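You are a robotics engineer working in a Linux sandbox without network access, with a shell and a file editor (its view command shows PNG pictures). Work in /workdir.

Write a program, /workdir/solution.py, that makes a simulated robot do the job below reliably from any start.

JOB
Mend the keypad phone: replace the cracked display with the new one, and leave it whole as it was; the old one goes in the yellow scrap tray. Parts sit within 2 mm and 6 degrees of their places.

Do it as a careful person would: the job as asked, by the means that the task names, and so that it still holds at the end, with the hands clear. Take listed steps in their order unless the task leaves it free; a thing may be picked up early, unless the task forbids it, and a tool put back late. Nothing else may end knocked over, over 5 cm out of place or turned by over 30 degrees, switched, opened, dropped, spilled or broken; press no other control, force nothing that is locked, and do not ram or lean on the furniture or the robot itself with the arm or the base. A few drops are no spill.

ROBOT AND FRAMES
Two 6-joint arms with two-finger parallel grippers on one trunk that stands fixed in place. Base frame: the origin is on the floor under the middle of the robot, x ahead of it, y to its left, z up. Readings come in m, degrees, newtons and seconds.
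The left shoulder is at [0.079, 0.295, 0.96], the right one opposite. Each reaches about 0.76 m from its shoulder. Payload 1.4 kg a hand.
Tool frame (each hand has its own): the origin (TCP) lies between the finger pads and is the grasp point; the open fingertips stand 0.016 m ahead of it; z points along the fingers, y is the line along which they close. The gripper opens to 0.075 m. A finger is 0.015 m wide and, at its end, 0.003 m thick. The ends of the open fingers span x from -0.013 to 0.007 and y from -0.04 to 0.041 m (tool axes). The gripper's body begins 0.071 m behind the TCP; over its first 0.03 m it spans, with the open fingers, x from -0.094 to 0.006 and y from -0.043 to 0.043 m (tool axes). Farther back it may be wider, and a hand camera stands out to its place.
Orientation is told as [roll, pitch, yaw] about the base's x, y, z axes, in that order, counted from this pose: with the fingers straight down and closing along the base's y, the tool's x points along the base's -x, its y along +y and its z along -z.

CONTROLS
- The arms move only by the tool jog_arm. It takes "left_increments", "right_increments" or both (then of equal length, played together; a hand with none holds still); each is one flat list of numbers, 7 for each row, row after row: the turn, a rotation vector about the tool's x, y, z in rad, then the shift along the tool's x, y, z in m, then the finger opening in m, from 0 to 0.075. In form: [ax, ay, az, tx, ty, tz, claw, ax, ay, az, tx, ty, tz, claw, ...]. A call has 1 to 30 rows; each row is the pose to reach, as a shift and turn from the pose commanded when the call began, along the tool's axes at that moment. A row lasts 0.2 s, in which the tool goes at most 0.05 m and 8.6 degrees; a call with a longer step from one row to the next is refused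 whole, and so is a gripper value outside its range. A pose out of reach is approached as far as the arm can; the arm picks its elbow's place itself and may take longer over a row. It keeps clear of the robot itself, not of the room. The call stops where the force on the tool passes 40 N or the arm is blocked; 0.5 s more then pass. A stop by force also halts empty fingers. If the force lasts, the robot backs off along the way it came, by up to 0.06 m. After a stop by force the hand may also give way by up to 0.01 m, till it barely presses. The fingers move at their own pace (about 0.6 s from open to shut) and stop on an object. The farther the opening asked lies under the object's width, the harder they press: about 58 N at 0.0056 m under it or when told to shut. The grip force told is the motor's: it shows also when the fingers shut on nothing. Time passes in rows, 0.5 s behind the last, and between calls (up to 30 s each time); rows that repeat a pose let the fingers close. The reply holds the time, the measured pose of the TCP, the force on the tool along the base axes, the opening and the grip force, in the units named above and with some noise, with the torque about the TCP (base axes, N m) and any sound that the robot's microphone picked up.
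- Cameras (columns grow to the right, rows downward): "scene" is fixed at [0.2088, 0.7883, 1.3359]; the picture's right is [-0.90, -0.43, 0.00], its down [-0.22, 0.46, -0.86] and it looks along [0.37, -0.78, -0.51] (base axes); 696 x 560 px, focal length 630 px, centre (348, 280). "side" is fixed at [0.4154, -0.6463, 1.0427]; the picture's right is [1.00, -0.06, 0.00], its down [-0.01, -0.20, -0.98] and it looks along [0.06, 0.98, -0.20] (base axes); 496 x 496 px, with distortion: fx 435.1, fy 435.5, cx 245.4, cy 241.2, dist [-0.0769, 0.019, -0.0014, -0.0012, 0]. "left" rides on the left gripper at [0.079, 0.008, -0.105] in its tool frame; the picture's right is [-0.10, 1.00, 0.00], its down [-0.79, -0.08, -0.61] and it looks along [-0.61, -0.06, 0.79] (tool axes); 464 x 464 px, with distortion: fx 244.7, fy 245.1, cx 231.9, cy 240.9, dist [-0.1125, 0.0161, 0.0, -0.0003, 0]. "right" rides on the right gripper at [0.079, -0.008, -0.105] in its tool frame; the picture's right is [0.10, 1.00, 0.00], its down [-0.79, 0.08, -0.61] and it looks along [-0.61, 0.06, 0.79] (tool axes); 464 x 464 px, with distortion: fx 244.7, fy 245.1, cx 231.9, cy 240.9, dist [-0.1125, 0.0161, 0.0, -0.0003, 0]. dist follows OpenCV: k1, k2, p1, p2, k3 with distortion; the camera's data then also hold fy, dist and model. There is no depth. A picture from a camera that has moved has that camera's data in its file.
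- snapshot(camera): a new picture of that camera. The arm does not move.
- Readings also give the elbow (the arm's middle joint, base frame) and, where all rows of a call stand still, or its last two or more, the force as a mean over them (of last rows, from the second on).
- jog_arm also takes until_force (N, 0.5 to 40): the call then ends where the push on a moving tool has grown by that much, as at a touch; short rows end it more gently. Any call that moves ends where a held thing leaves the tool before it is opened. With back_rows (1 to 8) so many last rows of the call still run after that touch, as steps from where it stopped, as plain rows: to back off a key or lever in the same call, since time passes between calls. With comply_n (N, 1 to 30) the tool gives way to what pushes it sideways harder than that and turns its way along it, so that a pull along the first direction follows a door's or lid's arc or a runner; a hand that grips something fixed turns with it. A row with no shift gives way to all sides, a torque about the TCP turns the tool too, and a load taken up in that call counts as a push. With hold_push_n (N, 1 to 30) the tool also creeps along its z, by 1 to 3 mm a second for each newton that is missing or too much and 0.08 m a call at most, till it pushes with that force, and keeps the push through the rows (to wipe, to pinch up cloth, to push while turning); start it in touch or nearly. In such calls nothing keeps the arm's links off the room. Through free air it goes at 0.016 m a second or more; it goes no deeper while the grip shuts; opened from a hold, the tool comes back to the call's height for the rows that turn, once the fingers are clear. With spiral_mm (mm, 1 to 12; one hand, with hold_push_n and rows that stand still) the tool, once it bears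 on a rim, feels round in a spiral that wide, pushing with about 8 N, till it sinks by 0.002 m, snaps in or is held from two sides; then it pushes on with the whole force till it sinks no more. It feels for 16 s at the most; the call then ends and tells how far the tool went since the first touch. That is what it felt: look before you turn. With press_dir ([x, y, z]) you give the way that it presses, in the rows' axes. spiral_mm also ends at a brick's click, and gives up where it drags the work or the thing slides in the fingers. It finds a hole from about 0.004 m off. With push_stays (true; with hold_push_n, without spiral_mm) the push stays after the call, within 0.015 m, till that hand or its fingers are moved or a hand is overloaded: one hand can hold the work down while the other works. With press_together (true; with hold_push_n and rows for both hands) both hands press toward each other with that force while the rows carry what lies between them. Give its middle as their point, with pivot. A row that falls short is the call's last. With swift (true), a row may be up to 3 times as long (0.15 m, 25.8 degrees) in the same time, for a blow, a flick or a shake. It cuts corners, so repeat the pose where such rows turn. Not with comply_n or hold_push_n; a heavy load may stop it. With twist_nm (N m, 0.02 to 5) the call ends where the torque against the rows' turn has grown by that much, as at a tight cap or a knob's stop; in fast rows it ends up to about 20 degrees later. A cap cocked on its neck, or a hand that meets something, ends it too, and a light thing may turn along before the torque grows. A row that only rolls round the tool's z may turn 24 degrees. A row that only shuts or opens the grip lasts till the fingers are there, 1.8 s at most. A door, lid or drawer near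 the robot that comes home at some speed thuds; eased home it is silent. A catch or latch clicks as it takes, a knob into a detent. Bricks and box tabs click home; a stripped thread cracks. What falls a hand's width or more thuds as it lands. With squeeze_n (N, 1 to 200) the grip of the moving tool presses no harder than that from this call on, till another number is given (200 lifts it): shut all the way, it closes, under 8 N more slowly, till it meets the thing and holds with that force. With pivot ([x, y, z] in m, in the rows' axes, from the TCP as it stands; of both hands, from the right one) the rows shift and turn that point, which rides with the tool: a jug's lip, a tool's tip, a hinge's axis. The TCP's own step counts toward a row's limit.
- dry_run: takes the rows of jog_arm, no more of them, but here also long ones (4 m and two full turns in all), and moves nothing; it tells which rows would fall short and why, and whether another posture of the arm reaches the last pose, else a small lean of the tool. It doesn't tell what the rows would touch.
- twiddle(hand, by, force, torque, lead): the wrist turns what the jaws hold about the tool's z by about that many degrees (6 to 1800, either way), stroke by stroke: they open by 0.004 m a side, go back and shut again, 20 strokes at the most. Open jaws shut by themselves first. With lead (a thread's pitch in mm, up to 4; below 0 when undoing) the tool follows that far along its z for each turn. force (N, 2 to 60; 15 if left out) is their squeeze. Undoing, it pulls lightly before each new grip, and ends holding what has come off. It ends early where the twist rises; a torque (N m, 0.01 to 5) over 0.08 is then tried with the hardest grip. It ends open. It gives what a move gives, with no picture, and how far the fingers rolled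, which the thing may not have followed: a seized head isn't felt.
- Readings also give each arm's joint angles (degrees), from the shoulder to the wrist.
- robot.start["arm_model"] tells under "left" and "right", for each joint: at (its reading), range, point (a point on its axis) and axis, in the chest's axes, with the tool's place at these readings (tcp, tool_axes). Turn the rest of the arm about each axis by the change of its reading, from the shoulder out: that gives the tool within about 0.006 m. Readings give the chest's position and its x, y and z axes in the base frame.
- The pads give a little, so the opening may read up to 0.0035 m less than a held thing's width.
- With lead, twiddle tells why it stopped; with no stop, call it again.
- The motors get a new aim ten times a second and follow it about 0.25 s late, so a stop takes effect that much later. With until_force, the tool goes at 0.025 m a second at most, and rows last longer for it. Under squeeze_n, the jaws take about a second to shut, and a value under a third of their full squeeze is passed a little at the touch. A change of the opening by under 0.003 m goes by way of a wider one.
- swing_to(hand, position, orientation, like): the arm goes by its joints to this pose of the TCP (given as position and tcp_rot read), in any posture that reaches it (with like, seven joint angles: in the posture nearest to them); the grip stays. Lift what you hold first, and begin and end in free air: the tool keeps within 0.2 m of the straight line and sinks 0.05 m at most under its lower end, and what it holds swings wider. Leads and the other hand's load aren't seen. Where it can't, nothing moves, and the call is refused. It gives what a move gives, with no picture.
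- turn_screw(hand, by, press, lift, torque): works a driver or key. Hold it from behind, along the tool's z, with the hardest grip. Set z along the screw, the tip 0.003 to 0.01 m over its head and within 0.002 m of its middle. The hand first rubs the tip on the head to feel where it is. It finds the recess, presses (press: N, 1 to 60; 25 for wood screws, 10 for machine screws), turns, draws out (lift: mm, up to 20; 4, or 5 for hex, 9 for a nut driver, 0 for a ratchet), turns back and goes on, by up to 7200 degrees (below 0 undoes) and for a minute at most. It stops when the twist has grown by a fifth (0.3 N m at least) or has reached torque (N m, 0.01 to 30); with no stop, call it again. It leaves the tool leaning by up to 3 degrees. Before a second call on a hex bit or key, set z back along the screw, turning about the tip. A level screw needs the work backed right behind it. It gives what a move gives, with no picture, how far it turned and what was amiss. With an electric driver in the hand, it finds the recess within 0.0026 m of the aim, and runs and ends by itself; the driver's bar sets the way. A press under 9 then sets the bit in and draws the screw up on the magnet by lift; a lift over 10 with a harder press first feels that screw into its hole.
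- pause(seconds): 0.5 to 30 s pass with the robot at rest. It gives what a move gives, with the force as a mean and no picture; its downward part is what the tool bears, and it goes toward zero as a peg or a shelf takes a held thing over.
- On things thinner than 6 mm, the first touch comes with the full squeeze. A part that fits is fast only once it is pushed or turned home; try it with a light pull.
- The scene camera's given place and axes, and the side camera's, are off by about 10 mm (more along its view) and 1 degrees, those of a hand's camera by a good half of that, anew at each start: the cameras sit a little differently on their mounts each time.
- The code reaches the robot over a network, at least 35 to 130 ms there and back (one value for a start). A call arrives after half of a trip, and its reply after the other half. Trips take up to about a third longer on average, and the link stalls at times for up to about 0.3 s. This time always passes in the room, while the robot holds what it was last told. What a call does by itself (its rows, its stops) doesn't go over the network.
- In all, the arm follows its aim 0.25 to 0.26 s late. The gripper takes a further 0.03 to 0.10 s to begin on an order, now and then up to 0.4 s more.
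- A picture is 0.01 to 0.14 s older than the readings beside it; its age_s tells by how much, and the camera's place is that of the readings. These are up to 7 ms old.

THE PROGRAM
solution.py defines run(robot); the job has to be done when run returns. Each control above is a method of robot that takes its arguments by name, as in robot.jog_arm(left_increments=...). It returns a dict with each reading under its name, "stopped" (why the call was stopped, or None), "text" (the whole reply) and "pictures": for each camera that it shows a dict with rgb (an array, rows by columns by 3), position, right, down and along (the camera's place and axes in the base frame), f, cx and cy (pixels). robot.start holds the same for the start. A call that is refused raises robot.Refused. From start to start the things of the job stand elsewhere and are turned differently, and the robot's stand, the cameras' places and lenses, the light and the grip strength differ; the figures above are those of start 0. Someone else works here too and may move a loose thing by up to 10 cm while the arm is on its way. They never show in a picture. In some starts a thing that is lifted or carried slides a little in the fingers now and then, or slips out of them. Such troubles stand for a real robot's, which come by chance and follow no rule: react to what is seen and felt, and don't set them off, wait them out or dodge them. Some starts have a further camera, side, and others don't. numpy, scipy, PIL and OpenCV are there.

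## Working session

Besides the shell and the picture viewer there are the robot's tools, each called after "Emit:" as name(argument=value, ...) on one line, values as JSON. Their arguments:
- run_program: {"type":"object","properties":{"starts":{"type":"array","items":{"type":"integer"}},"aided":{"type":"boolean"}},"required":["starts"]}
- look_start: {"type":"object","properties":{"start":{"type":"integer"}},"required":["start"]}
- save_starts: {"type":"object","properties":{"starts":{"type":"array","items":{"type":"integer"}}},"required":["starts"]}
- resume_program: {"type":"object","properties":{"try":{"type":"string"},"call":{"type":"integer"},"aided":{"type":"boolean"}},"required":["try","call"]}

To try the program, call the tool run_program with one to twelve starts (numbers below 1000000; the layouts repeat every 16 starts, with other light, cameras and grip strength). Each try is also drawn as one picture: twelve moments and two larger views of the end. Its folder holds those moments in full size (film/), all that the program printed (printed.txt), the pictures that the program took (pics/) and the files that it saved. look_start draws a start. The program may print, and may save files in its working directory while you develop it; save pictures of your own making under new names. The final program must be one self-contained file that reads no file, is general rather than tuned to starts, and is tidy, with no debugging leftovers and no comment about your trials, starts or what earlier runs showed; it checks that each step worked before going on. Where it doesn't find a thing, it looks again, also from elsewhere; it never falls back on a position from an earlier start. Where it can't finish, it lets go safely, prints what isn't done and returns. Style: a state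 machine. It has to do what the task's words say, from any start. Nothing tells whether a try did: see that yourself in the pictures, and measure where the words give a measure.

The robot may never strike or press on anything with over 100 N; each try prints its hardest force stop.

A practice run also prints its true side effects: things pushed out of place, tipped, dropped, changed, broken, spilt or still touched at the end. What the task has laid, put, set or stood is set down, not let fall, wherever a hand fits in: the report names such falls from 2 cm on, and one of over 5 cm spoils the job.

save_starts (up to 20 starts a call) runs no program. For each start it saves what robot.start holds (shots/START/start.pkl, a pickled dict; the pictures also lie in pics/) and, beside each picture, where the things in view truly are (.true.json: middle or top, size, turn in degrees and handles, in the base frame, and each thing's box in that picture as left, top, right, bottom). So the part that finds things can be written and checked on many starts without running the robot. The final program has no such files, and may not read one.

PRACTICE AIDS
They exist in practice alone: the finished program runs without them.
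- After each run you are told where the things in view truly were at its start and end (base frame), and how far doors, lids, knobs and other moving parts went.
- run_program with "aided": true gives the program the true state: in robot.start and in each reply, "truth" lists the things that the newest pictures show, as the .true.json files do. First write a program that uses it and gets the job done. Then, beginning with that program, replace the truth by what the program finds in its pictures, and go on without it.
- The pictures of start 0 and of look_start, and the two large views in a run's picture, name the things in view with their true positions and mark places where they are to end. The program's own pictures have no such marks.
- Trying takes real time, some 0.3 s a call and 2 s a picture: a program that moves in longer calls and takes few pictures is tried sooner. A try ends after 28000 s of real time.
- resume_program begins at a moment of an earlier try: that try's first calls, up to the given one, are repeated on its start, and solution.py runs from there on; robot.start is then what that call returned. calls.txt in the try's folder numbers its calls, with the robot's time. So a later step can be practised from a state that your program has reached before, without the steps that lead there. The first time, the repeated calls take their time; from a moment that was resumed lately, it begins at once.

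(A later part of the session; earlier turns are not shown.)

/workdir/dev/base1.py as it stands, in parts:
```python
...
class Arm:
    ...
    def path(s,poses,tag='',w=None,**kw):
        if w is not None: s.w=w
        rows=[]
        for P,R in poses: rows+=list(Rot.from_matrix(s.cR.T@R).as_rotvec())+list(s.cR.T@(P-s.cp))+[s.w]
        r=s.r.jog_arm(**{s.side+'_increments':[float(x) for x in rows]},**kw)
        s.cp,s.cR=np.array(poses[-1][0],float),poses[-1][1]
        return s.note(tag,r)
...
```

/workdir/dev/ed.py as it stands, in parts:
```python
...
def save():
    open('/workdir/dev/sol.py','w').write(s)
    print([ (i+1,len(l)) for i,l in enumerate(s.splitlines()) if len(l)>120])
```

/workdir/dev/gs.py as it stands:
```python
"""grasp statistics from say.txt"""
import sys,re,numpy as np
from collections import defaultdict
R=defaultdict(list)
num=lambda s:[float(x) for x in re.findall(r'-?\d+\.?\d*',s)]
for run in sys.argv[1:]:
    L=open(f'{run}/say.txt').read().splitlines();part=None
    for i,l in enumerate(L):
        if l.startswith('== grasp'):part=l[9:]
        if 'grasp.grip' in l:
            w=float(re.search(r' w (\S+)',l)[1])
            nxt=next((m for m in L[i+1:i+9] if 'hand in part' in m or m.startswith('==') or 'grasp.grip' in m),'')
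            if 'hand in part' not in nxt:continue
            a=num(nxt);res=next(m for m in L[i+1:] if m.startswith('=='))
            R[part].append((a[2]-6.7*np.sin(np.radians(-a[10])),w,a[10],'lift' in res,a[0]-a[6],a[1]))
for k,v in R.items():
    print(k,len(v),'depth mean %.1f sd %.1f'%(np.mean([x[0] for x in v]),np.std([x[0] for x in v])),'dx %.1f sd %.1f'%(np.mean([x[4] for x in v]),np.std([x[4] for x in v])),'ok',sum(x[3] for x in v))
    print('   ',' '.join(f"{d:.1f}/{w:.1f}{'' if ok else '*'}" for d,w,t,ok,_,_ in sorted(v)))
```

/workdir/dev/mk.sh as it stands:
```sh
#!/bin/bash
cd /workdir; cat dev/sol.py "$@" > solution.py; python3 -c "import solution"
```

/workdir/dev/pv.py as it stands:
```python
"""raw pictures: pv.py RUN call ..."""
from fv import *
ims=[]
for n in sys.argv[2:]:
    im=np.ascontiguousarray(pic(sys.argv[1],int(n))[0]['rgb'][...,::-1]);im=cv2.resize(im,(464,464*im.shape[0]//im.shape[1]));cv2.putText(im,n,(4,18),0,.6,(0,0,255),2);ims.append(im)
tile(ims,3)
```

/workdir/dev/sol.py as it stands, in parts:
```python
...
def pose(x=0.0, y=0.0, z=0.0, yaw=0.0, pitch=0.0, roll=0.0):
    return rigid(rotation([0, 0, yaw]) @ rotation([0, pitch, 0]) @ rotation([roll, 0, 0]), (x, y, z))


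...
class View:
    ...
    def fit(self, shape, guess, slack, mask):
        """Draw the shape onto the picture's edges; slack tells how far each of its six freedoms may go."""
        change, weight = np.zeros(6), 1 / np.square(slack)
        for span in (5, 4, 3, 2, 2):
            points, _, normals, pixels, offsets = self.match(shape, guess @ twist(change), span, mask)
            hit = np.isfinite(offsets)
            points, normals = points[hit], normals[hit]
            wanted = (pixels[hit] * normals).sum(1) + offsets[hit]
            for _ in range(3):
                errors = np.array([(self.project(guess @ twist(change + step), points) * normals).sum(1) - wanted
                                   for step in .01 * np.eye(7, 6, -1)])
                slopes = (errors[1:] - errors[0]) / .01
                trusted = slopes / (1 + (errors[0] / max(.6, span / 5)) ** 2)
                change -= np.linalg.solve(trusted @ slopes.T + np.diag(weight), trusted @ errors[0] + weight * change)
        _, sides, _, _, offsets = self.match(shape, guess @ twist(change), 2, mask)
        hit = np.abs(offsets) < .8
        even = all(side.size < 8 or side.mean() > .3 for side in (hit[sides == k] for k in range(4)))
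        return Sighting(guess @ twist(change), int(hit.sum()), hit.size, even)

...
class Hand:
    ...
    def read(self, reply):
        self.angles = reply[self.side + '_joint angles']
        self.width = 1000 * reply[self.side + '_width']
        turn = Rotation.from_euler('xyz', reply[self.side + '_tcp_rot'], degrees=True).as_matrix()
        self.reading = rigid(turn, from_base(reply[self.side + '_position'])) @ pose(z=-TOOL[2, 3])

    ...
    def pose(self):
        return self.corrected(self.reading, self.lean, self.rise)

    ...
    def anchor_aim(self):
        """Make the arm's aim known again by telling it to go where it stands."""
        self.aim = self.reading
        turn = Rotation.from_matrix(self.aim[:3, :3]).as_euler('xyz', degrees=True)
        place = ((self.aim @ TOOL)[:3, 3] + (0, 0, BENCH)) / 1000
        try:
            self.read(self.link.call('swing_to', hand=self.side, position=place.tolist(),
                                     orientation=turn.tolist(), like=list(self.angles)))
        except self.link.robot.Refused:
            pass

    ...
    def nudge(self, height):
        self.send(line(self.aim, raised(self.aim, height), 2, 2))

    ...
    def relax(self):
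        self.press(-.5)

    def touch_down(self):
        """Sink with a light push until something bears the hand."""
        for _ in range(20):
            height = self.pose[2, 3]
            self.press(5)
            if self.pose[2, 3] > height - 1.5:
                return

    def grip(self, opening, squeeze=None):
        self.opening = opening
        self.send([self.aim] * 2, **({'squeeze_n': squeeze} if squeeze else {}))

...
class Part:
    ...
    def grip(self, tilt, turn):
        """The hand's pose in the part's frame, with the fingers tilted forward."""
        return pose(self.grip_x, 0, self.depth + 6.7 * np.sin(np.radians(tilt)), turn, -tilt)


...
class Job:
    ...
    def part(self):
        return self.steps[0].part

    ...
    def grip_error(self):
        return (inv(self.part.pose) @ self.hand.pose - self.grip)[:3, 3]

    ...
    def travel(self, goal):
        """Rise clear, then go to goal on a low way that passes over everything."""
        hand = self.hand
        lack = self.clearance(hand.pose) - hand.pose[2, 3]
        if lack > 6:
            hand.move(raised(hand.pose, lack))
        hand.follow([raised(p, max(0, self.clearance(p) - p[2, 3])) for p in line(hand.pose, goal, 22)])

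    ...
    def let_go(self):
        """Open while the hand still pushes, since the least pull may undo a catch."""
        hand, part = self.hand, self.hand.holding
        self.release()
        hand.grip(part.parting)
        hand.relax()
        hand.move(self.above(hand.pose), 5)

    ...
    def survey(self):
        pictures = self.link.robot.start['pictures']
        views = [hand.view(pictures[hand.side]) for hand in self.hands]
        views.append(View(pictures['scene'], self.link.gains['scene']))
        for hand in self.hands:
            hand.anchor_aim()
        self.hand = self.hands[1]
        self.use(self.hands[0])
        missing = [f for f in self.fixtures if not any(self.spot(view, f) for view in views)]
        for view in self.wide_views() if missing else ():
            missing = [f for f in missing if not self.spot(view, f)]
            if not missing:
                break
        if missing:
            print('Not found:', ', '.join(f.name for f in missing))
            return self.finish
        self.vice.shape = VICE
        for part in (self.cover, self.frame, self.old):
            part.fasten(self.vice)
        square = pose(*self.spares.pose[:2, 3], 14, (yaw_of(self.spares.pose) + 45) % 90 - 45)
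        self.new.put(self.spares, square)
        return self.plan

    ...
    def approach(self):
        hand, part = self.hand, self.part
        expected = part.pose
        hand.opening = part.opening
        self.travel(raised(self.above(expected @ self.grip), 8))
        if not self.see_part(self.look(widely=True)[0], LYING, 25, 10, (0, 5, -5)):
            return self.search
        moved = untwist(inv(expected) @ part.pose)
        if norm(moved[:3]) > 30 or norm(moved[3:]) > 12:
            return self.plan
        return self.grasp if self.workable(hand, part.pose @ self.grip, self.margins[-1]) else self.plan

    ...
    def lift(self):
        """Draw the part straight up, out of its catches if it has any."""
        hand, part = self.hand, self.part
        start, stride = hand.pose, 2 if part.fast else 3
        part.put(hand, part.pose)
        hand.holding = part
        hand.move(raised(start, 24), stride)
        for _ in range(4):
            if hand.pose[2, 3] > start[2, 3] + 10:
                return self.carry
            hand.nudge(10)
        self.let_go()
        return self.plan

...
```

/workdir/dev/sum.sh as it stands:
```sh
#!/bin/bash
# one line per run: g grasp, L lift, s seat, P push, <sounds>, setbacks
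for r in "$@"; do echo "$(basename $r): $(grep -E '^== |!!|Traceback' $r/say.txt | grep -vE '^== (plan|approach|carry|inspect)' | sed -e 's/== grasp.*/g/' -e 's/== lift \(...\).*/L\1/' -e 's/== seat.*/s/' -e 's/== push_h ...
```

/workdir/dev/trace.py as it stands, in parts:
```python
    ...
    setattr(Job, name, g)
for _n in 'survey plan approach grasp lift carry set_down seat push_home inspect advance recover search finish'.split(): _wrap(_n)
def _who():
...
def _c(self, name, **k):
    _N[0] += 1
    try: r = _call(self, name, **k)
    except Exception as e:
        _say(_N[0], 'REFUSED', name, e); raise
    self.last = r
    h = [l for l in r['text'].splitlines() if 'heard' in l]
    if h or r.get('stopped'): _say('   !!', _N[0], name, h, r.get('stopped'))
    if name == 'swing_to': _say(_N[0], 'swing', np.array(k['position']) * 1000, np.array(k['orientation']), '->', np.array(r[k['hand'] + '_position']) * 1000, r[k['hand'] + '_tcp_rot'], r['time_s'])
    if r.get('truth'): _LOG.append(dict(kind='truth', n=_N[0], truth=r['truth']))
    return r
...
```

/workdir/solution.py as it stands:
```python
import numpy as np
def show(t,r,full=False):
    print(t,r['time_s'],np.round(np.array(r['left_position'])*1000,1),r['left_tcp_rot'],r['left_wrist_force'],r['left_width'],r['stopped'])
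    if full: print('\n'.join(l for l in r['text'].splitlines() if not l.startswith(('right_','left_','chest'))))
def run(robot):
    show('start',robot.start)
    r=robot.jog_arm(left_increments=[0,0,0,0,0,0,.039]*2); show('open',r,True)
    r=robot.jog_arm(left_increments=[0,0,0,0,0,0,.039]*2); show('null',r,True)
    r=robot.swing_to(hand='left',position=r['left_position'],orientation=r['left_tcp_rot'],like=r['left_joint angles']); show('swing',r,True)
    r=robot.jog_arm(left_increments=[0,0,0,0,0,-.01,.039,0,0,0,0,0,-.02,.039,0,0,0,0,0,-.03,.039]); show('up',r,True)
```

```bash
cd /workdir && python3 - <<'E'
import sys; sys.path.insert(0,'dev'); from ed import *
rep('''        hand.grip(part.parting)
        hand.relax()
''','''        hand.grip(part.parting)
        hand.anchor_aim()
''')
rep('''            if self.pose[2, 3] > height - 1.5:
                return
''','''            if self.pose[2, 3] > height - 1.5:
                break
        self.relax()
''')
rep('''"""Sink with a light push until something bears the hand."""''','''"""Sink with a light push until something bears the hand, and rest there."""''')
rep('''"""Make the arm's aim known again by telling it to go where it stands."""''','''"""Tell the arm to go where it stands, since a stop or a release may shift its aim unseen."""''')
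rep('''        hand.opening = part.opening
        self.travel(''','''        hand.anchor_aim()
        hand.opening = part.opening
        self.travel(''')
rep('''        for _ in range(3):
            if self.grip_error()[2] > .5:
                hand.nudge(-self.grip_error()[2])
''','''        for _ in range(4):
            if self.grip_error()[2] > .7:
                hand.nudge(-.65 * self.grip_error()[2])
''')
save()
E
python3 - <<'E'
p='/workdir/dev/trace.py'; s=open(p).read()
s=s.replace("if 'heard' in l]","if 'heard' in l or 'out of reach' in l]")
s=s.replace("recover search finish","recover search settle finish")
open(p,'w').write(s)
E
dev/mk.sh dev/trace.py
```

```text
[]
```

Emit:
run_program(starts=[8,10,11,12,14,15,1,3])

```text
start 8: the program ran to its end; ended at 290 s after 194 calls; force stops 0; side effects: none; picture: runs/029_start8/film.png
truly, at the start (base frame, m): rubber keypad middle [0.368, 0.2, 0.78], turned -90.0 degrees; new display middle [0.319, 0.059, 0.756], turned -64.0 degrees; steel display frame middle [0.39, 0.2, 0.777], turned -90.0 degrees; red front cover middle [0.39, 0.2, 0.777], turned -90.0 degrees; cracked display middle [0.416, 0.2, 0.777], turned -90.0 degrees; yellow scrap tray top [0.497, -0.021, 0.744], turned -97.0 degrees; green spares mat middle [0.319, 0.059, 0.747], turned -64.0 degrees; yellow scrap tray middle [0.497, -0.021, 0.754], turned -97.0 degrees; green ribbed mat middle [0.453, 0.461, 0.749], turned -104.0 degrees; keypad phone leaflet middle [0.695, 0.285, 0.873], turned -92.0 degrees
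truly, at the end (base frame, m): rubber keypad middle [0.368, 0.2, 0.78], turned -90.0 degrees; new display middle [0.416, 0.2, 0.777], turned -90.0 degrees; steel display frame middle [0.39, 0.2, 0.777], turned -90.0 degrees; red front cover middle [0.39, 0.2, 0.777], turned -90.0 degrees; cracked display middle [0.487, -0.012, 0.746], turned -128.0 degrees; yellow scrap tray top [0.496, -0.02, 0.744], turned -97.0 degrees; green ribbed mat middle [0.453, 0.461, 0.749], turned -104.0 degrees; green spares mat middle [0.318, 0.058, 0.747], turned -64.0 degrees; yellow scrap tray middle [0.496, -0.02, 0.754], turned -97.0 degrees; keypad phone leaflet middle [0.695, 0.285, 0.873], turned -92.0 degrees

start 10: the program ran to its end; ended at 142 s after 82 calls; force stops 0; side effects: none; picture: runs/029_start10/film.png
truly, at the start (base frame, m): rubber keypad middle [0.468, 0.15, 0.78], turned -90.0 degrees; new display middle [0.366, -0.017, 0.756], turned -95.0 degrees; red front cover middle [0.49, 0.15, 0.777], turned -90.0 degrees; cracked display middle [0.516, 0.15, 0.777], turned -90.0 degrees; yellow scrap tray top [0.548, -0.028, 0.744], turned -89.0 degrees; green spares mat middle [0.366, -0.017, 0.747], turned -95.0 degrees; green ribbed mat middle [0.467, 0.365, 0.749], turned -114.0 degrees; yellow scrap tray middle [0.548, -0.028, 0.754], turned -89.0 degrees
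truly, at the end (base frame, m): rubber keypad middle [0.465, 0.186, 0.768], turned -90.0 degrees; new display middle [0.366, -0.017, 0.756], turned -95.0 degrees; steel display frame middle [0.487, 0.184, 0.767], turned -90.0 degrees; red front cover middle [0.499, 0.436, 0.755], turned -114.0 degrees; cracked display middle [0.516, 0.15, 0.777], turned -90.0 degrees; yellow scrap tray top [0.548, -0.028, 0.744], turned -89.0 degrees; green ribbed mat middle [0.467, 0.365, 0.749], turned -114.0 degrees; green spares mat middle [0.366, -0.017, 0.747], turned -95.0 degrees
The display frame is not to be found.
Not done: the display frame is not put in its place on the ribbed mat.
Not done: the cracked display is not put in its place on the scrap tray.
Not done: the new display is not put in its place on the phone.
Not done: the display frame is not put in its place on the phone.
Not done: the cover is not put in its place on the phone.

start 11: the program ran to its end; ended at 265 s after 178 calls; force stops 0; side effects: none; picture: runs/029_start11/film.png
truly, at the start (base frame, m): rubber keypad middle [0.468, 0.15, 0.78], turned -90.0 degrees; new display middle [0.404, -0.021, 0.756], turned -83.0 degrees; red front cover middle [0.49, 0.15, 0.777], turned -90.0 degrees; cracked display middle [0.516, 0.15, 0.777], turned -90.0 degrees; yellow scrap tray top [0.551, -0.005, 0.744], turned -77.0 degrees; green spares mat middle [0.404, -0.021, 0.747], turned -83.0 degrees; yellow scrap tray middle [0.551, -0.005, 0.754], turned -77.0 degrees; green ribbed mat middle [0.475, 0.381, 0.749], turned -115.0 degrees
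truly, at the end (base frame, m): rubber keypad middle [0.468, 0.15, 0.78], turned -90.0 degrees; new display middle [0.516, 0.15, 0.777], turned -90.0 degrees; steel display frame middle [0.49, 0.15, 0.777], turned -90.0 degrees; red front cover middle [0.49, 0.15, 0.777], turned -90.0 degrees; cracked display middle [0.541, 0.001, 0.746], turned -122.0 degrees; yellow scrap tray top [0.551, -0.005, 0.744], turned -77.0 degrees; green ribbed mat middle [0.475, 0.381, 0.749], turned -115.0 degrees; green spares mat middle [0.404, -0.021, 0.747], turned -83.0 degrees

start 12: the program ran to its end; ended at 277 s after 178 calls; force stops 0; side effects: none; picture: runs/029_start12/film.png
truly, at the start (base frame, m): rubber keypad middle [0.418, 0.15, 0.78], turned -90.0 degrees; new display middle [0.302, 0.054, 0.756], turned -106.0 degrees; steel display frame middle [0.44, 0.15, 0.777], turned -90.0 degrees; red front cover middle [0.44, 0.15, 0.777], turned -90.0 degrees; cracked display middle [0.466, 0.15, 0.777], turned -90.0 degrees; yellow scrap tray top [0.497, -0.031, 0.744], turned 106.0 degrees; green spares mat middle [0.302, 0.054, 0.747], turned -106.0 degrees; green ribbed mat middle [0.357, 0.392, 0.749], turned -96.0 degrees; yellow scrap tray middle [0.497, -0.031, 0.754], turned 106.0 degrees
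truly, at the end (base frame, m): rubber keypad middle [0.418, 0.15, 0.78], turned -90.0 degrees; new display middle [0.466, 0.15, 0.777], turned -91.0 degrees; steel display frame middle [0.44, 0.15, 0.777], turned -90.0 degrees; red front cover middle [0.44, 0.15, 0.777], turned -90.0 degrees; cracked display middle [0.493, -0.031, 0.746], turned -130.0 degrees; yellow scrap tray top [0.497, -0.031, 0.744], turned 106.0 degrees; green ribbed mat middle [0.357, 0.392, 0.749], turned -96.0 degrees; green spares mat middle [0.302, 0.054, 0.747], turned -106.0 degrees; yellow scrap tray middle [0.497, -0.031, 0.754], turned 106.0 degrees

start 14: the program ran to its end; ended at 355 s after 250 calls; force stops 0; side effects: none; picture: runs/029_start14/film.png
truly, at the start (base frame, m): rubber keypad middle [0.468, 0.2, 0.78], turned -90.0 degrees; new display middle [0.394, 0.029, 0.756], turned -61.0 degrees; steel display frame middle [0.49, 0.2, 0.777], turned -90.0 degrees; red front cover middle [0.49, 0.2, 0.777], turned -90.0 degrees; cracked display middle [0.516, 0.2, 0.777], turned -90.0 degrees; yellow scrap tray top [0.536, 0.033, 0.744], turned -79.0 degrees; green spares mat middle [0.394, 0.029, 0.747], turned -61.0 degrees; green ribbed mat middle [0.468, 0.439, 0.749], turned -70.0 degrees; yellow scrap tray middle [0.536, 0.033, 0.754], turned -79.0 degrees
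truly, at the end (base frame, m): rubber keypad middle [0.468, 0.2, 0.78], turned -90.0 degrees; new display middle [0.516, 0.2, 0.777], turned -90.0 degrees; steel display frame middle [0.49, 0.2, 0.777], turned -90.0 degrees; red front cover middle [0.49, 0.2, 0.777], turned -90.0 degrees; cracked display middle [0.53, 0.035, 0.746], turned -118.0 degrees; yellow scrap tray top [0.536, 0.032, 0.744], turned -79.0 degrees; green ribbed mat middle [0.468, 0.439, 0.749], turned -70.0 degrees; green spares mat middle [0.394, 0.029, 0.747], turned -61.0 degrees

start 15: the program ran to its end; ended at 234 s after 159 calls; force stops 0; side effects: none; picture: runs/029_start15/film.png
truly, at the start (base frame, m): rubber keypad middle [0.368, 0.1, 0.78], turned -90.0 degrees; new display middle [0.27, -0.03, 0.756], turned -61.0 degrees; steel display frame middle [0.39, 0.1, 0.777], turned -90.0 degrees; red front cover middle [0.39, 0.1, 0.777], turned -90.0 degrees; cracked display middle [0.416, 0.1, 0.777], turned -90.0 degrees; yellow scrap tray top [0.447, -0.047, 0.744], turned -107.0 degrees; green spares mat middle [0.27, -0.03, 0.747], turned -61.0 degrees; green ribbed mat middle [0.412, 0.331, 0.749], turned -88.0 degrees; yellow scrap tray middle [0.447, -0.047, 0.754], turned -107.0 degrees; keypad phone leaflet middle [0.649, 0.016, 0.873], turned -85.0 degrees
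truly, at the end (base frame, m): rubber keypad middle [0.368, 0.1, 0.78], turned -90.0 degrees; new display middle [0.416, 0.1, 0.777], turned -90.0 degrees; steel display frame middle [0.39, 0.1, 0.777], turned -90.0 degrees; red front cover middle [0.39, 0.1, 0.777], turned -90.0 degrees; cracked display middle [0.441, -0.039, 0.746], turned -132.0 degrees; yellow scrap tray top [0.447, -0.047, 0.744], turned -107.0 degrees; green ribbed mat middle [0.412, 0.331, 0.749], turned -88.0 degrees; green spares mat middle [0.27, -0.03, 0.747], turned -61.0 degrees; yellow scrap tray middle [0.447, -0.047, 0.754], turned -107.0 degrees

start 1: the program ran to its end; ended at 255 s after 169 calls; force stops 0; side effects: none; picture: runs/029_start1/film.png
truly, at the start (base frame, m): rubber keypad middle [0.468, 0.2, 0.78], turned -90.0 degrees; new display middle [0.38, 0.077, 0.756], turned -109.0 degrees; steel display frame middle [0.49, 0.2, 0.777], turned -90.0 degrees; red front cover middle [0.49, 0.2, 0.777], turned -90.0 degrees; cracked display middle [0.516, 0.2, 0.777], turned -90.0 degrees; yellow scrap tray top [0.542, 0.03, 0.744], turned -105.0 degrees; green spares mat middle [0.38, 0.077, 0.747], turned -109.0 degrees; green ribbed mat middle [0.435, 0.454, 0.749], turned -104.0 degrees; yellow scrap tray middle [0.542, 0.03, 0.754], turned -105.0 degrees
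truly, at the end (base frame, m): rubber keypad middle [0.468, 0.2, 0.78], turned -90.0 degrees; new display middle [0.516, 0.2, 0.777], turned -90.0 degrees; steel display frame middle [0.49, 0.2, 0.777], turned -90.0 degrees; red front cover middle [0.49, 0.2, 0.777], turned -90.0 degrees; cracked display middle [0.532, 0.037, 0.746], turned -121.0 degrees; yellow scrap tray top [0.541, 0.03, 0.744], turned -105.0 degrees; green ribbed mat middle [0.435, 0.454, 0.749], turned -104.0 degrees; green spares mat middle [0.38, 0.077, 0.747], turned -109.0 degrees

start 3: the program ran to its end; ended at 247 s after 165 calls; force stops 0; side effects: none; picture: runs/029_start3/film.png
truly, at the start (base frame, m): rubber keypad middle [0.418, 0.2, 0.78], turned -90.0 degrees; new display middle [0.35, -0.022, 0.756], turned -69.0 degrees; steel display frame middle [0.44, 0.2, 0.777], turned -90.0 degrees; red front cover middle [0.44, 0.2, 0.777], turned -90.0 degrees; cracked display middle [0.466, 0.2, 0.777], turned -90.0 degrees; yellow scrap tray top [0.492, -0.028, 0.744], turned -109.0 degrees; green spares mat middle [0.35, -0.022, 0.747], turned -69.0 degrees; green ribbed mat middle [0.383, 0.407, 0.749], turned -78.0 degrees; yellow scrap tray middle [0.492, -0.028, 0.754], turned -109.0 degrees
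truly, at the end (base frame, m): rubber keypad middle [0.418, 0.2, 0.78], turned -90.0 degrees; new display middle [0.466, 0.2, 0.777], turned -90.0 degrees; steel display frame middle [0.44, 0.2, 0.777], turned -90.0 degrees; red front cover middle [0.44, 0.2, 0.777], turned -90.0 degrees; cracked display middle [0.486, -0.019, 0.746], turned -130.0 degrees; yellow scrap tray top [0.492, -0.028, 0.744], turned -109.0 degrees; green ribbed mat middle [0.383, 0.407, 0.749], turned -78.0 degrees; green spares mat middle [0.35, -0.022, 0.747], turned -69.0 degrees; yellow scrap tray middle [0.492, -0.028, 0.754], turned -109.0 degrees
```

```bash
cd /workdir && dev/sum.sh runs/029*; grep -h "out of reach" runs/029*/say.txt | cut -c1-250 | head; awk '/== plan display frame/{f=1} f' runs/029_start10/say.txt | sed -e 's/grip \[.*//' -e 's/  */ /g' -e 's/\[ /[/g' -e 's/ \]/]/g' | cut -c1-150 | head -130
```

```text
029_start1:  g Lcov <pop> d | g Ldis <pop> d | g Lcra <pop> d | g Lnew s P <snap> | g Ldis s P <snap> | g Lcov s P <snap> | END 
029_start10:  g Lcov <pop> d | g g Ldis <pop> {LOST} SEARCH {The display frame is not to be found.} END {Not done: the display frame is not put in its place on the ribbed mat.} {Not done: the cracked display is not put in its place on the scrap tray.} {Not done: the new display is not put in its place on the phone.} {Not done: the display frame is not put in its place on the phone.} {Not done: the cover is not put in its place on the phone.} 
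029_start11:  g Lcov <pop> d | g Ldis <pop> d | g Lcra <pop> d | g Lnew s P <snap> | g Ldis s P {the display frame catches on its way down.} s P <snap> | g Lcov s P <snap> | END 
029_start12:  g Lcov <pop> d | g Ldis <pop> d | g Lcra <pop> d | g g Lnew s P <snap> | g Ldis s P <snap> | g Lcov s P <snap> | END 
029_start14:  g Lcov <pop> d | g Ldis <pop> d | g <pop> g g g g <snap> g Lcra <pop> d | g Lnew s P <snap> | g Ldis s P <snap> | g Lcov s P g Lcov s P <snap> | END 
029_start15:  g Lcov <pop> d | g <pop> Ldis d | g <pop> Lcra d | g Lnew s P <snap> | g Ldis s P <snap> | g Lcov s P <snap> | END 
029_start3:  g Lcov <pop> d | g Ldis <pop> d | g Lcra <pop> d | g Lnew s P <snap> | g Ldis s P {the display frame catches on its way down.} s P <snap> | g Lcov s P <snap> | END 
029_start8:  g Lcov <pop> d | g Ldis <pop> d | g Lcra <pop> d | g Lnew {LOST} SEARCH {settle new display} g g Lnew s P <snap> | g Ldis s P <snap> | g Lcov s P <snap> | END 
== plan display frame
== approach display frame
34 swing [496.9 442. 804.] [2.9 -8.4 -23.4] -> [496.7 442.2 803.] [2.8, -8.4, -23.3] 55.0
35 l approach.travel t 58.5 [509. 140.7 71.6 0.1 -0.1 0.7] err [-0.7 -1.5 0.6] lag [1.8 1. 3.7] F [-6.9, 2.6, -1.7] w 53.2 el 52
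 36 VICE reach 35 OK 136/147 x1 d [0.1 1.1 -2.6 1. -0. -0.2] 0.0
 36 FRAME reach 25 OK 179/182 x1 d [0.2 -0.2 -0.3 -0.1 -0.3 0.] 0.0
 hand in part [17.3 -1.5 39.5 -1. -0.1 -0.1] 
== grasp display frame
37 l grasp.creep t 62.8 [508.8 141. 49.3 -0.2 -0. 0.9] err [-1. -1. -0.7] lag [0.8 -1.5 5.6] F [-4.3, 1.0, 0.3] w 53.2 el 54
 38 VICE reach 8 OK 125/127 x1 d [0. 0.1 -0.5 0.6 -0.3 -0.1] 0.1
 38 FRAME reach 6 OK 179/182 x1 d [0.2 0.2 -0.5 -0.3 0.2 0.] 0.1
 hand in part [16.9 -0.6 14.3 -0.8 0.4 0.1] 
39 l grasp.creep t 65.1 [510.7 140.8 40.9 -0.3 -0.2 0.9] err [1.2 -0.7 1.4] lag [3.1 -1.3 7.6] F [1.7, -0.6, 0.8] w 53.2 el 55
 40 VICE reach 8 OK 110/111 x1 d [0.6 -0.4 0.5 -0. 0.2 0.] 0.0
 40 FRAME reach 6 OK 181/182 x1 d [0.2 0.2 -0.6 -0.2 -0.3 -0.] 0.0
 hand in part [18.3 -0.4 5.6 -0.3 -0.3 0.2] 
41 l grasp.nudge t 66.3 [509.9 140.6 38.8 -0.2 -0.3 0.9] lag [2.3 -1.5 7.7] F [-6.1, 1.8, 1.6] w 53.2 el 55
42 l grasp.nudge t 67.3 [510.7 140.2 38.7 -0.2 -0.4 0.9] lag [3.1 -1.9 8.1] F [0.3, 0.9, 1.4] w 53.2 el 55
43 l relax.press t 68.5 [511.5 139.9 39.7 -0.3 -0.5 0.9] lag [0.1 0.1 -0.7] F [-3.1, 1.3, -0.4] w 53.2 el 55
44 l grasp.grip t 70.1 [510.9 140.8 40.1 -0. -0.5 0.9] lag [-0.5 1. -0.3] F [-5.9, 3.1, -0.7] w 38.9 el 55
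 45 VICE reach 8 OK 112/113 x1 d [-0.3 -0.3 0.4 -0.2 0. -0.] 0.0
 45 FRAME reach 6 OK 162/164 x1 d [0.2 0.1 -0.6 -0.1 -0.2 0.] 0.0
 hand in part [19.1 0. 5. 0.2 -0.5 0.2] 
46 l grasp.grip t 71.6 [511.6 140.9 40.8 0. -0.5 1.] lag [0.2 1. 0.8] F [-4.6, 1.8, -0.4] w 52.6 el 55
== plan display frame
== approach display frame
47 swing [510.2 141.1 798.5] [-1. -5.2 1.2] -> [510.2 141.5 798.7] [-1.0, -5.2, 1.2] 73.0
48 l travel.move t 74.0 [509.4 142.4 60.5 0.3 0.2 1.] err [-2.2 1.2 -2.5] lag [-3.6 1.6 -8.8] F [-0.9, 0.1, -0.8] w 52.6 el 52
49 l approach.travel t 75.0 [511.5 140.7 71.2 0.1 -4.2 0.8] err [1.6 -0.2 0.2] lag [0.5 1.1 -3.1] F [9.2, -2.7, 0.6] w 52.6 el 60
 50 VICE reach 35 OK 122/131 x1 d [0.3 -0.1 1.5 -0.1 -0.1 -0.] 0.0
 50 FRAME reach 25 OK 181/182 x1 d [0. 0. -0.1 -0.2 -0.1 -0.] 0.0
 hand in part [18.2 -0.1 33.2 0.4 -3.9 0.1] 
== grasp display frame
51 l grasp.creep t 78.2 [510.8 141.5 52. 0.1 -4.1 0.7] err [0.7 0.5 1.6] lag [2.5 -0.1 7.8] F [-0.9, 0.4, 2.2] w 52.6 el 63
 52 VICE reach 8 OK 129/129 x1 d [-0. 1.5 -1.3 -0.1 -0.1 0.2] 0.1
 52 FRAME reach 6 OK 180/182 x1 d [0.1 0. -0.1 -0.1 0. -0.] 0.0
 hand in part [18.5 -1. 18.2 0.2 -4. -0.2] 
53 l grasp.creep t 80.9 [510.8 141.9 40.8 0.1 -4.4 0.8] err [0.8 -0.8 0.8] lag [2.8 -1.4 7.1] F [0.2, -0.4, 0.8] w 52.6 el 65
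 54 VICE reach 8 OK 107/109 x1 d [0.1 -0.2 0.3 0.1 0.2 0.1] 0.0
 54 FRAME reach 6 OK 181/182 x1 d [0.1 0.1 -0.2 -0.1 -0.3 -0.] 0.0
 hand in part [18.5 -0.5 6. 0.1 -4.5 -0.1] 
55 l grasp.nudge t 82.1 [511. 141.7 39.6 0.1 -4.5 0.8] lag [3. -1.6 7.8] F [2.5, 0.0, 1.1] w 52.6 el 65
56 l grasp.nudge t 83.1 [510.7 142.3 38.6 0.1 -4.4 0.8] lag [2.6 -1. 7.6] F [-2.2, 0.9, 0.7] w 52.6 el 65
57 l relax.press t 84.3 [510.2 142.2 39.2 0.2 -4.3 0.8] lag [-1.4 0.3 -1.1] F [-2.0, 0.6, -0.2] w 52.6 el 65
58 l grasp.grip t 86.0 [510.9 142.1 39.3 0.2 -4.5 0.8] lag [-0.7 0.2 -1.] F [3.7, -1.4, 0.9] w 39.1 el 65
 59 VICE reach 8 OK 110/111 x1 d [-0. -0.5 0.5 -0. -0.1 -0.1] 0.0
 59 FRAME reach 6 OK 158/162 x1 d [0.1 0. -0.3 -0.1 -0.3 -0.] 0.0
 hand in part [18.4 -0. 4. 0.3 -4.4 -0.1] 
== lift display frame
 !! 60 jog_arm ['heard: pop'] None
60 l lift.move t 89.2 [508.9 142.6 58.8 0.6 -3.6 0.7] err [-1.7 0.7 -4.1] lag [-3.3 1.2 -10.4] F [-0.4, 0.0, -1.5] w 39.1 el 62
== carry display frame
 !! 61 jog_arm [] stopped in row 8 (left hand): the held thing left the tool; the commanded pose is now the measured one
62 swing [494. 261.4 812.8] [1.9 -8.4 -11.9] -> [493.3 261. 812.7] [1.8, -8.3, -12.0] 92.1
62 l carry.travel t 92.1 [495.5 261. 53.9 0.7 -3.6 -12.] err [50. -96.2 5.9] lag [-0.7 -0.4 -0.1] F [0.0, 0.3, -0.1] w 26.9 el 79
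== Setback: the arm stopped: stopped in row 8 (left hand): the held thing left the tool; the commanded pose is now the measured one.
== recover display frame
63 l still_holds.grip t 93.2 [495.5 261.1 53.9 0.7 -3.6 -12.] lag [-0.7 -0.3 -0.1] F [0.2, -0.8, -0.7] w 26.9 el 79
== search display frame
64 l search.travel t 94.4 [476.2 264.8 87.5 -0.1 0.4 -0.1] err [-1.3 -0.2 -2.5] lag [-2.8 -0.3 -8.2] F [-2.3, 0.2, -1.5] w 26.9 el 76
65 l search.grip t 95.8 [476.6 264.9 88. -0.3 0.3 0.3] lag [-2.4 -0.2 -7.7] F [2.1, 0.2, -1.2] w 74.7 el 76
 66 RIBBED_MAT reach 35 OK 97/113 x13 d [2. -9.3 0.5 0.3 -0.1 0.3] 0.8
 66 FRAME reach 120 FAIL 100/158 uneven x13 d [28.7 -75.4 20.7 -20.9 5.6 21.2] 4.9
67 l search.travel t 103.2 [475.2 355.7 88.4 -0.2 0.3 0.2] err [-2.3 0.8 -1.6] lag [-0.8 -2. 1.] F [-2.0, 0.1, -0.4] w 74.7 el 76
68 l search.grip t 104.2 [475.2 355.6 88.5 -0.2 0.3 0.2] lag [-0.8 -2.1 1.1] F [-3.0, -0.3, -0.6] w 74.7 el 76
 69 RIBBED_MAT reach 35 OK 139/157 x4 d [-1.4 5.1 -0.8 0.1 -0.1 -0.3] 0.2
 69 FRAME reach 120 FAIL 58/182 uneven x13 d [-2.1 -117.1 37.3 -7.5 -1.6 110.7] 4.0
70 l search.travel t 110.9 [476.5 174.1 90.1 0.2 0.3 -0.1] err [-1. -0.9 0.1] lag [0.5 0.1 2.9] F [-7.1, 3.4, -0.2] w 74.7 el 70
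71 l search.grip t 111.9 [476.7 173.6 90.2 0.1 0.3 -0.1] lag [0.7 -0.4 3.] F [-3.3, 0.4, 0.4] w 74.7 el 70
 72 VICE reach 35 OK 158/187 x22 d [-1.6 1.7 -2.1 -0. 0.4 -0.1] 1.3
 72 FRAME reach 120 FAIL 71/182 uneven x13 d [15.3 13.2 1.1 -3.7 3.8 35.6] 5.3
73 l search.travel t 119.5 [389.1 267.1 89.1 -0. -0.2 0.1] err [1.6 2.1 -0.9] lag [0.6 0.6 -2.8] F [4.3, -1.0, 0.0] w 74.7 el 106
74 l search.grip t 120.5 [388.9 267.1 89. -0. -0.1 0.1] lag [0.4 0.6 -2.9] F [3.1, -1.2, 0.0] w 74.7 el 106
 75 RIBBED_MAT reach 35 OK 91/112 x22 d [1.5 -1.7 -0.3 1.1 -0.8 0.3] 1.1
 75 FRAME reach 120 FAIL 52/148 x13 d [68.9 -113.2 26.3 -0.6 3.9 -147.9] 4.5
76 l search.travel t 128.1 [536.6 265.8 89.5 -0.3 -10. 0.2] err [-0.9 0.9 -0.5] lag [0.2 -2.4 2.8] F [-5.8, 0.4, -0.1] w 74.7 el 73
77 l search.grip t 129.1 [536.7 265.8 89.7 -0.3 -10. 0.2] lag [0.3 -2.4 3.] F [-4.1, 0.2, 0.6] w 74.7 el 73
 78 RIBBED_MAT reach 35 OK 68/72 x1 d [1.5 -3.1 8. -1. 0.3 0.2] 0.0
 78 FRAME reach 120 FAIL 89/182 x13 d [-47.7 -96.9 23.5 -16.6 1.7 15.4] 5.8
79 l withdraw.move t 135.2 [536.8 265.3 82. 0.5 -10.6 0.] err [0.2 -0.4 0.6] lag [0.2 -0.4 0.6] F [-1.1, 0.3, 0.2] w 74.7 el 73
80 l withdraw.travel t 138.8 [268. 370.3 200.9 0.1 -0.1 -0.] err [-2. 0.3 0.9] lag [1.8 -0.9 -0.] F [2.8, 0.1, 1.1] w 74.7 el 115
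 81 FRAME reach 300 FAIL 94/182 uneven x13 d [55. -84.3 32.8 6.8 -0.4 106.9] 2.7
 82 FRAME reach 300 FAIL 60/182 uneven x13 d [302.3 4.3 34.7 -1. 5. 146.8] 1.1
== The display frame is not to be found.
== finish display frame
== Not done: the display frame is not put in its place on the ribbed mat.
== Not done: the cracked display is not put in its place on the scrap tray.
== Not done: the new display is not put in its place on the phone.
== Not done: the display frame is not put in its place on the phone.
== Not done: the cover is not put in its place on the phone.
```

```bash
cd /workdir && python3 dev/pv.py 029_start10 66 72 81 82 && ls runs/029_start10/film
```

```text
00_0s.png
01_12s.png
02_27s.png
03_39s.png
04_50s.png
05_65s.png
06_70s.png
07_84s.png
08_103s.png
09_120s.png
10_135s.png
11_142s.png
```

View /tmp/a.png

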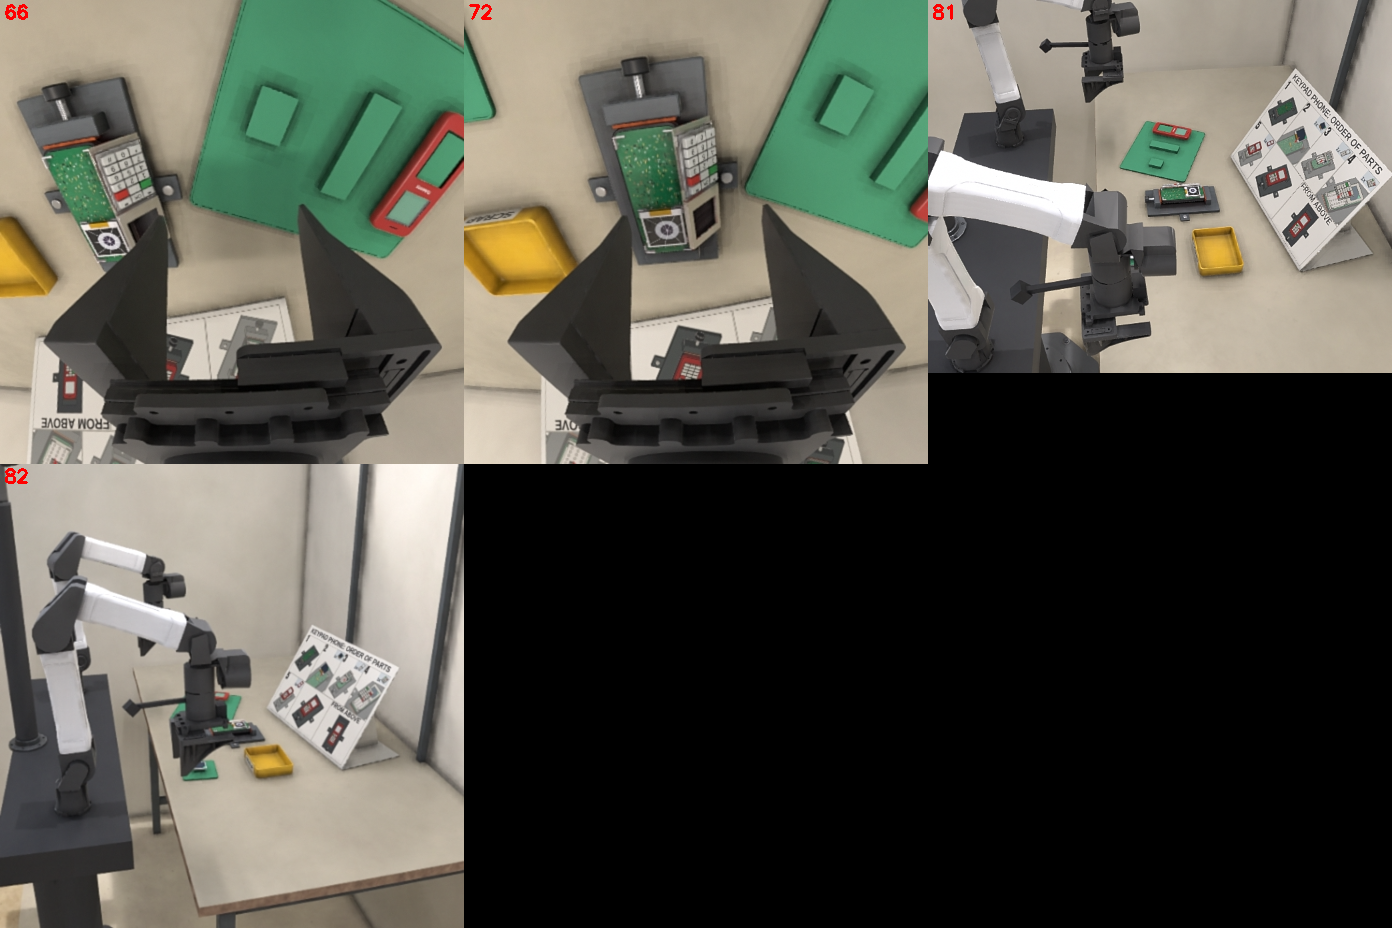

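```bash
cd /workdir && grep -l "left the tool" runs/0{1,2}*/say.txt; for r in 029_start8 027_start6 026_start4; do echo "=== $r"; grep -B9 -A3 -m1 "!!.*left the tool" runs/$r/say.txt | sed -e 's/grip \[.*//' -e 's/  */ /g' -e 's/\[ /[/g' -e 's/ \]/]/g' | cut -c1-150; done; python3 dev/gs.py runs/029*
```

```text
runs/026_start2/say.txt
runs/026_start4/say.txt
runs/027_start6/say.txt
runs/029_start10/say.txt
runs/029_start8/say.txt
=== 029_start8
93 l relax.press t 145.7 [315. 42.8 14.1 -0. -0.6 26.4] lag [-0.3 1.1 -0.6] F [-3.6, 2.0, 0.4] w 42.3 el 111
94 l grasp.grip t 147.1 [315.3 42.6 14.2 -0. -0.6 26.4] lag [-0. 0.9 -0.5] F [0.1, 1.1, 0.2] w 32.9 el 111
 95 SPARES_MAT reach 8 OK 73/73 x1 d [-0.2 0.5 0.3 0.1 0. 0.1] 0.0
 95 DISPLAY reach 6 OK 74/82 x1 d [-0.3 0.8 0.3 -0. 0.1 0.1] 0.0
 hand in part [0.7 0. 2. -0.4 -0. -0.1] 
== lift new display
96 l lift.move t 149.4 [313.7 44.7 36.2 0.3 -0.3 26.4] err [-0.2 2.7 -1.5] lag [-3.3 3.8 -6.4] F [-1.1, 1.0, -1.6] w 32.9 el 109
== carry new display
97 l travel.move t 150.3 [313.1 45.6 47.9 0.6 -0.3 26.5] err [-0.2 1.1 -0.1] lag [-2.4 2.3 -4.9] F [-0.5, 0.9, -1.5] w 32.9 el 108
 !! 98 jog_arm [] stopped in row 7 (left hand): the held thing left the tool; the commanded pose is now the measured one
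99 swing [371.9 133.1 824.7] [-2.4 -3.3 12.] -> [371.4 133.2 824.3] [-2.4, -3.2, 12.0] 153.0
99 l carry.travel t 153.0 [372.3 132.8 61.1 0.3 0.3 11.9] err [-45.7 -60.1 -1.9] lag [-0.5 0.1 -0.4] F [0.7, -0.6, 0.3] w 21.5 el 103
== Setback: the arm stopped: stopped in row 7 (left hand): the held thing left the tool; the commanded pose is now the measured one.
=== 027_start6
 29 VICE reach 8 OK 116/131 x1 d [0.9 0. 0.1 0.1 0.3 -0.] 0.0
 29 FRAME reach 6 OK 182/182 x1 d [0.2 -0.1 0.6 -0.1 0.2 -0.] 0.0
 hand in part [18. -0.4 15.8 -0. -0.6 0.1] 
30 l grasp.creep t 54.1 [461. 198.4 40.9 -0.1 -0.9 0.1] err [3.6 -1.3 1.4] lag [2.3 -1. 5.] F [-0.1, 0.3, 1.5] w 53.0 el 76
 31 VICE reach 8 OK 109/124 x1 d [0.1 -0.1 0.5 -0.2 -0. -0.] 0.0
 31 FRAME reach 6 OK 181/182 x1 d [0.2 -0.1 0.6 -0.1 0.2 0.] 0.0
 hand in part [21.2 -0.9 5.9 0.1 -0.9 0.] 
32 l grasp.nudge t 55.2 [460.9 198.6 38.4 0.1 -0.8 0.1] lag [2.2 -0.8 6.] F [-1.0, 0.0, 0.8] w 53.0 el 76
33 l relax.press t 56.2 [459.9 198. 39.1 0.2 -0.7 0.] lag [-1.3 -0.6 -0.6] F [1.3, -0.2, -1.4] w 53.0 el 76
 !! 34 jog_arm [] stopped in row 2 (left hand): the held thing left the tool; the commanded pose is now the measured one
35 swing [461.1 198.3 796.6] [1.5 -0.5 0.] -> [461.2 198.5 796.5] [1.5, -0.5, 0.0] 58.6
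35 l grasp.grip t 58.6 [461.3 198.9 41.9 0.3 -0.9 0.] lag [0.1 0.2 -0.1] F [0.4, -0.2, -0.2] w 27.3 el 76
== Setback: the arm stopped: stopped in row 2 (left hand): the held thing left the tool; the commanded pose is now the measured one.
=== 026_start4
 81 DISPLAY reach 15 OK 65/67 x1 d [-0.2 0.1 0.2 -0.1 0.3 0.3] 0.0
 held [2.7 -0.1 2.6 0.2 -12.1 -0.5]
 81 TRAY reach 35 OK 54/81 x16 d [34.1 -35.3 -12.5 -1.7 0.3 -1.6] 0.9
== carry cracked display
82 l carry.travel t 132.6 [343.7 -122. 44.9 0.6 -11.5 2.4] err [-0.2 1.5 -3.1] lag [3.5 1.8 -6.4] F [3.1, -4.4, -1.0] w 33.3 el 66
 83 DISPLAY reach 15 OK 63/66 x1 d [0.2 -0.1 -0.4 0.2 0.1 -0.3] 0.0
 held [2.5 0. 3. 0. -12.1 -0.2]
 83 SPARES_MAT reach 35 OK 36/36 x7 d [-42. 25.9 12.7 0.4 -0.7 -1.8] 0.2
== set_down cracked display
 !! 84 jog_arm [] stopped in row 13 (left hand): the held thing left the tool; the commanded pose is now the measured one
85 swing [341.3 -122. 785.5] [-7.9 -12.8 4.4] -> [341.4 -122. 785.3] [-7.9, -12.8, 4.4] 137.4
85 l set_down.creep t 137.4 [344.8 -123.8 16.8 -0.2 -12.2 2.8] err [1.1 -0.4 1.8] lag [0.1 0. -0.2] F [0.1, 1.0, -0.4] w 21.2 el 68
== the arm stopped: stopped in row 13 (left hand): the held thing left the tool; the commanded pose is now the measured one
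cover 16 depth mean 3.8 sd 0.9 dx -0.8 sd 1.3 ok 16
    2.1/47.4 2.6/47.1 2.6/47.2 3.2/47.3 3.2/46.8 3.4/47.1 3.6/47.4 3.9/47.2 4.1/47.4 4.2/47.3 4.3/47.0 4.4/47.2 4.4/47.6 4.6/47.4 4.8/47.3 5.9/47.1
display frame 16 depth mean 2.9 sd 1.0 dx 0.2 sd 0.9 ok 15
    1.3/39.0 1.4/39.2 1.5/39.3 1.6/39.4 2.6/39.4 2.8/39.2 3.0/39.1 3.1/39.2 3.1/39.2 3.2/39.3 3.2/39.3 3.2/39.1 3.3/39.3 3.5/39.1 3.9/39.1 5.0/38.9*
cracked display 12 depth mean 2.5 sd 0.9 dx 0.5 sd 1.5 ok 7
    1.3/32.9 1.7/33.2 1.7/32.8 1.8/33.0 2.1/33.3 2.1/32.9 2.2/33.2 3.1/32.9* 3.2/32.9* 3.3/33.0* 3.4/33.0* 4.2/33.2*
new display 9 depth mean 1.8 sd 0.9 dx -0.3 sd 0.9 ok 8
    -0.5/33.1* 1.6/33.2 1.6/33.1 2.0/32.8 2.0/32.9 2.2/32.7 2.2/33.0 2.4/33.3 2.5/32.9
```

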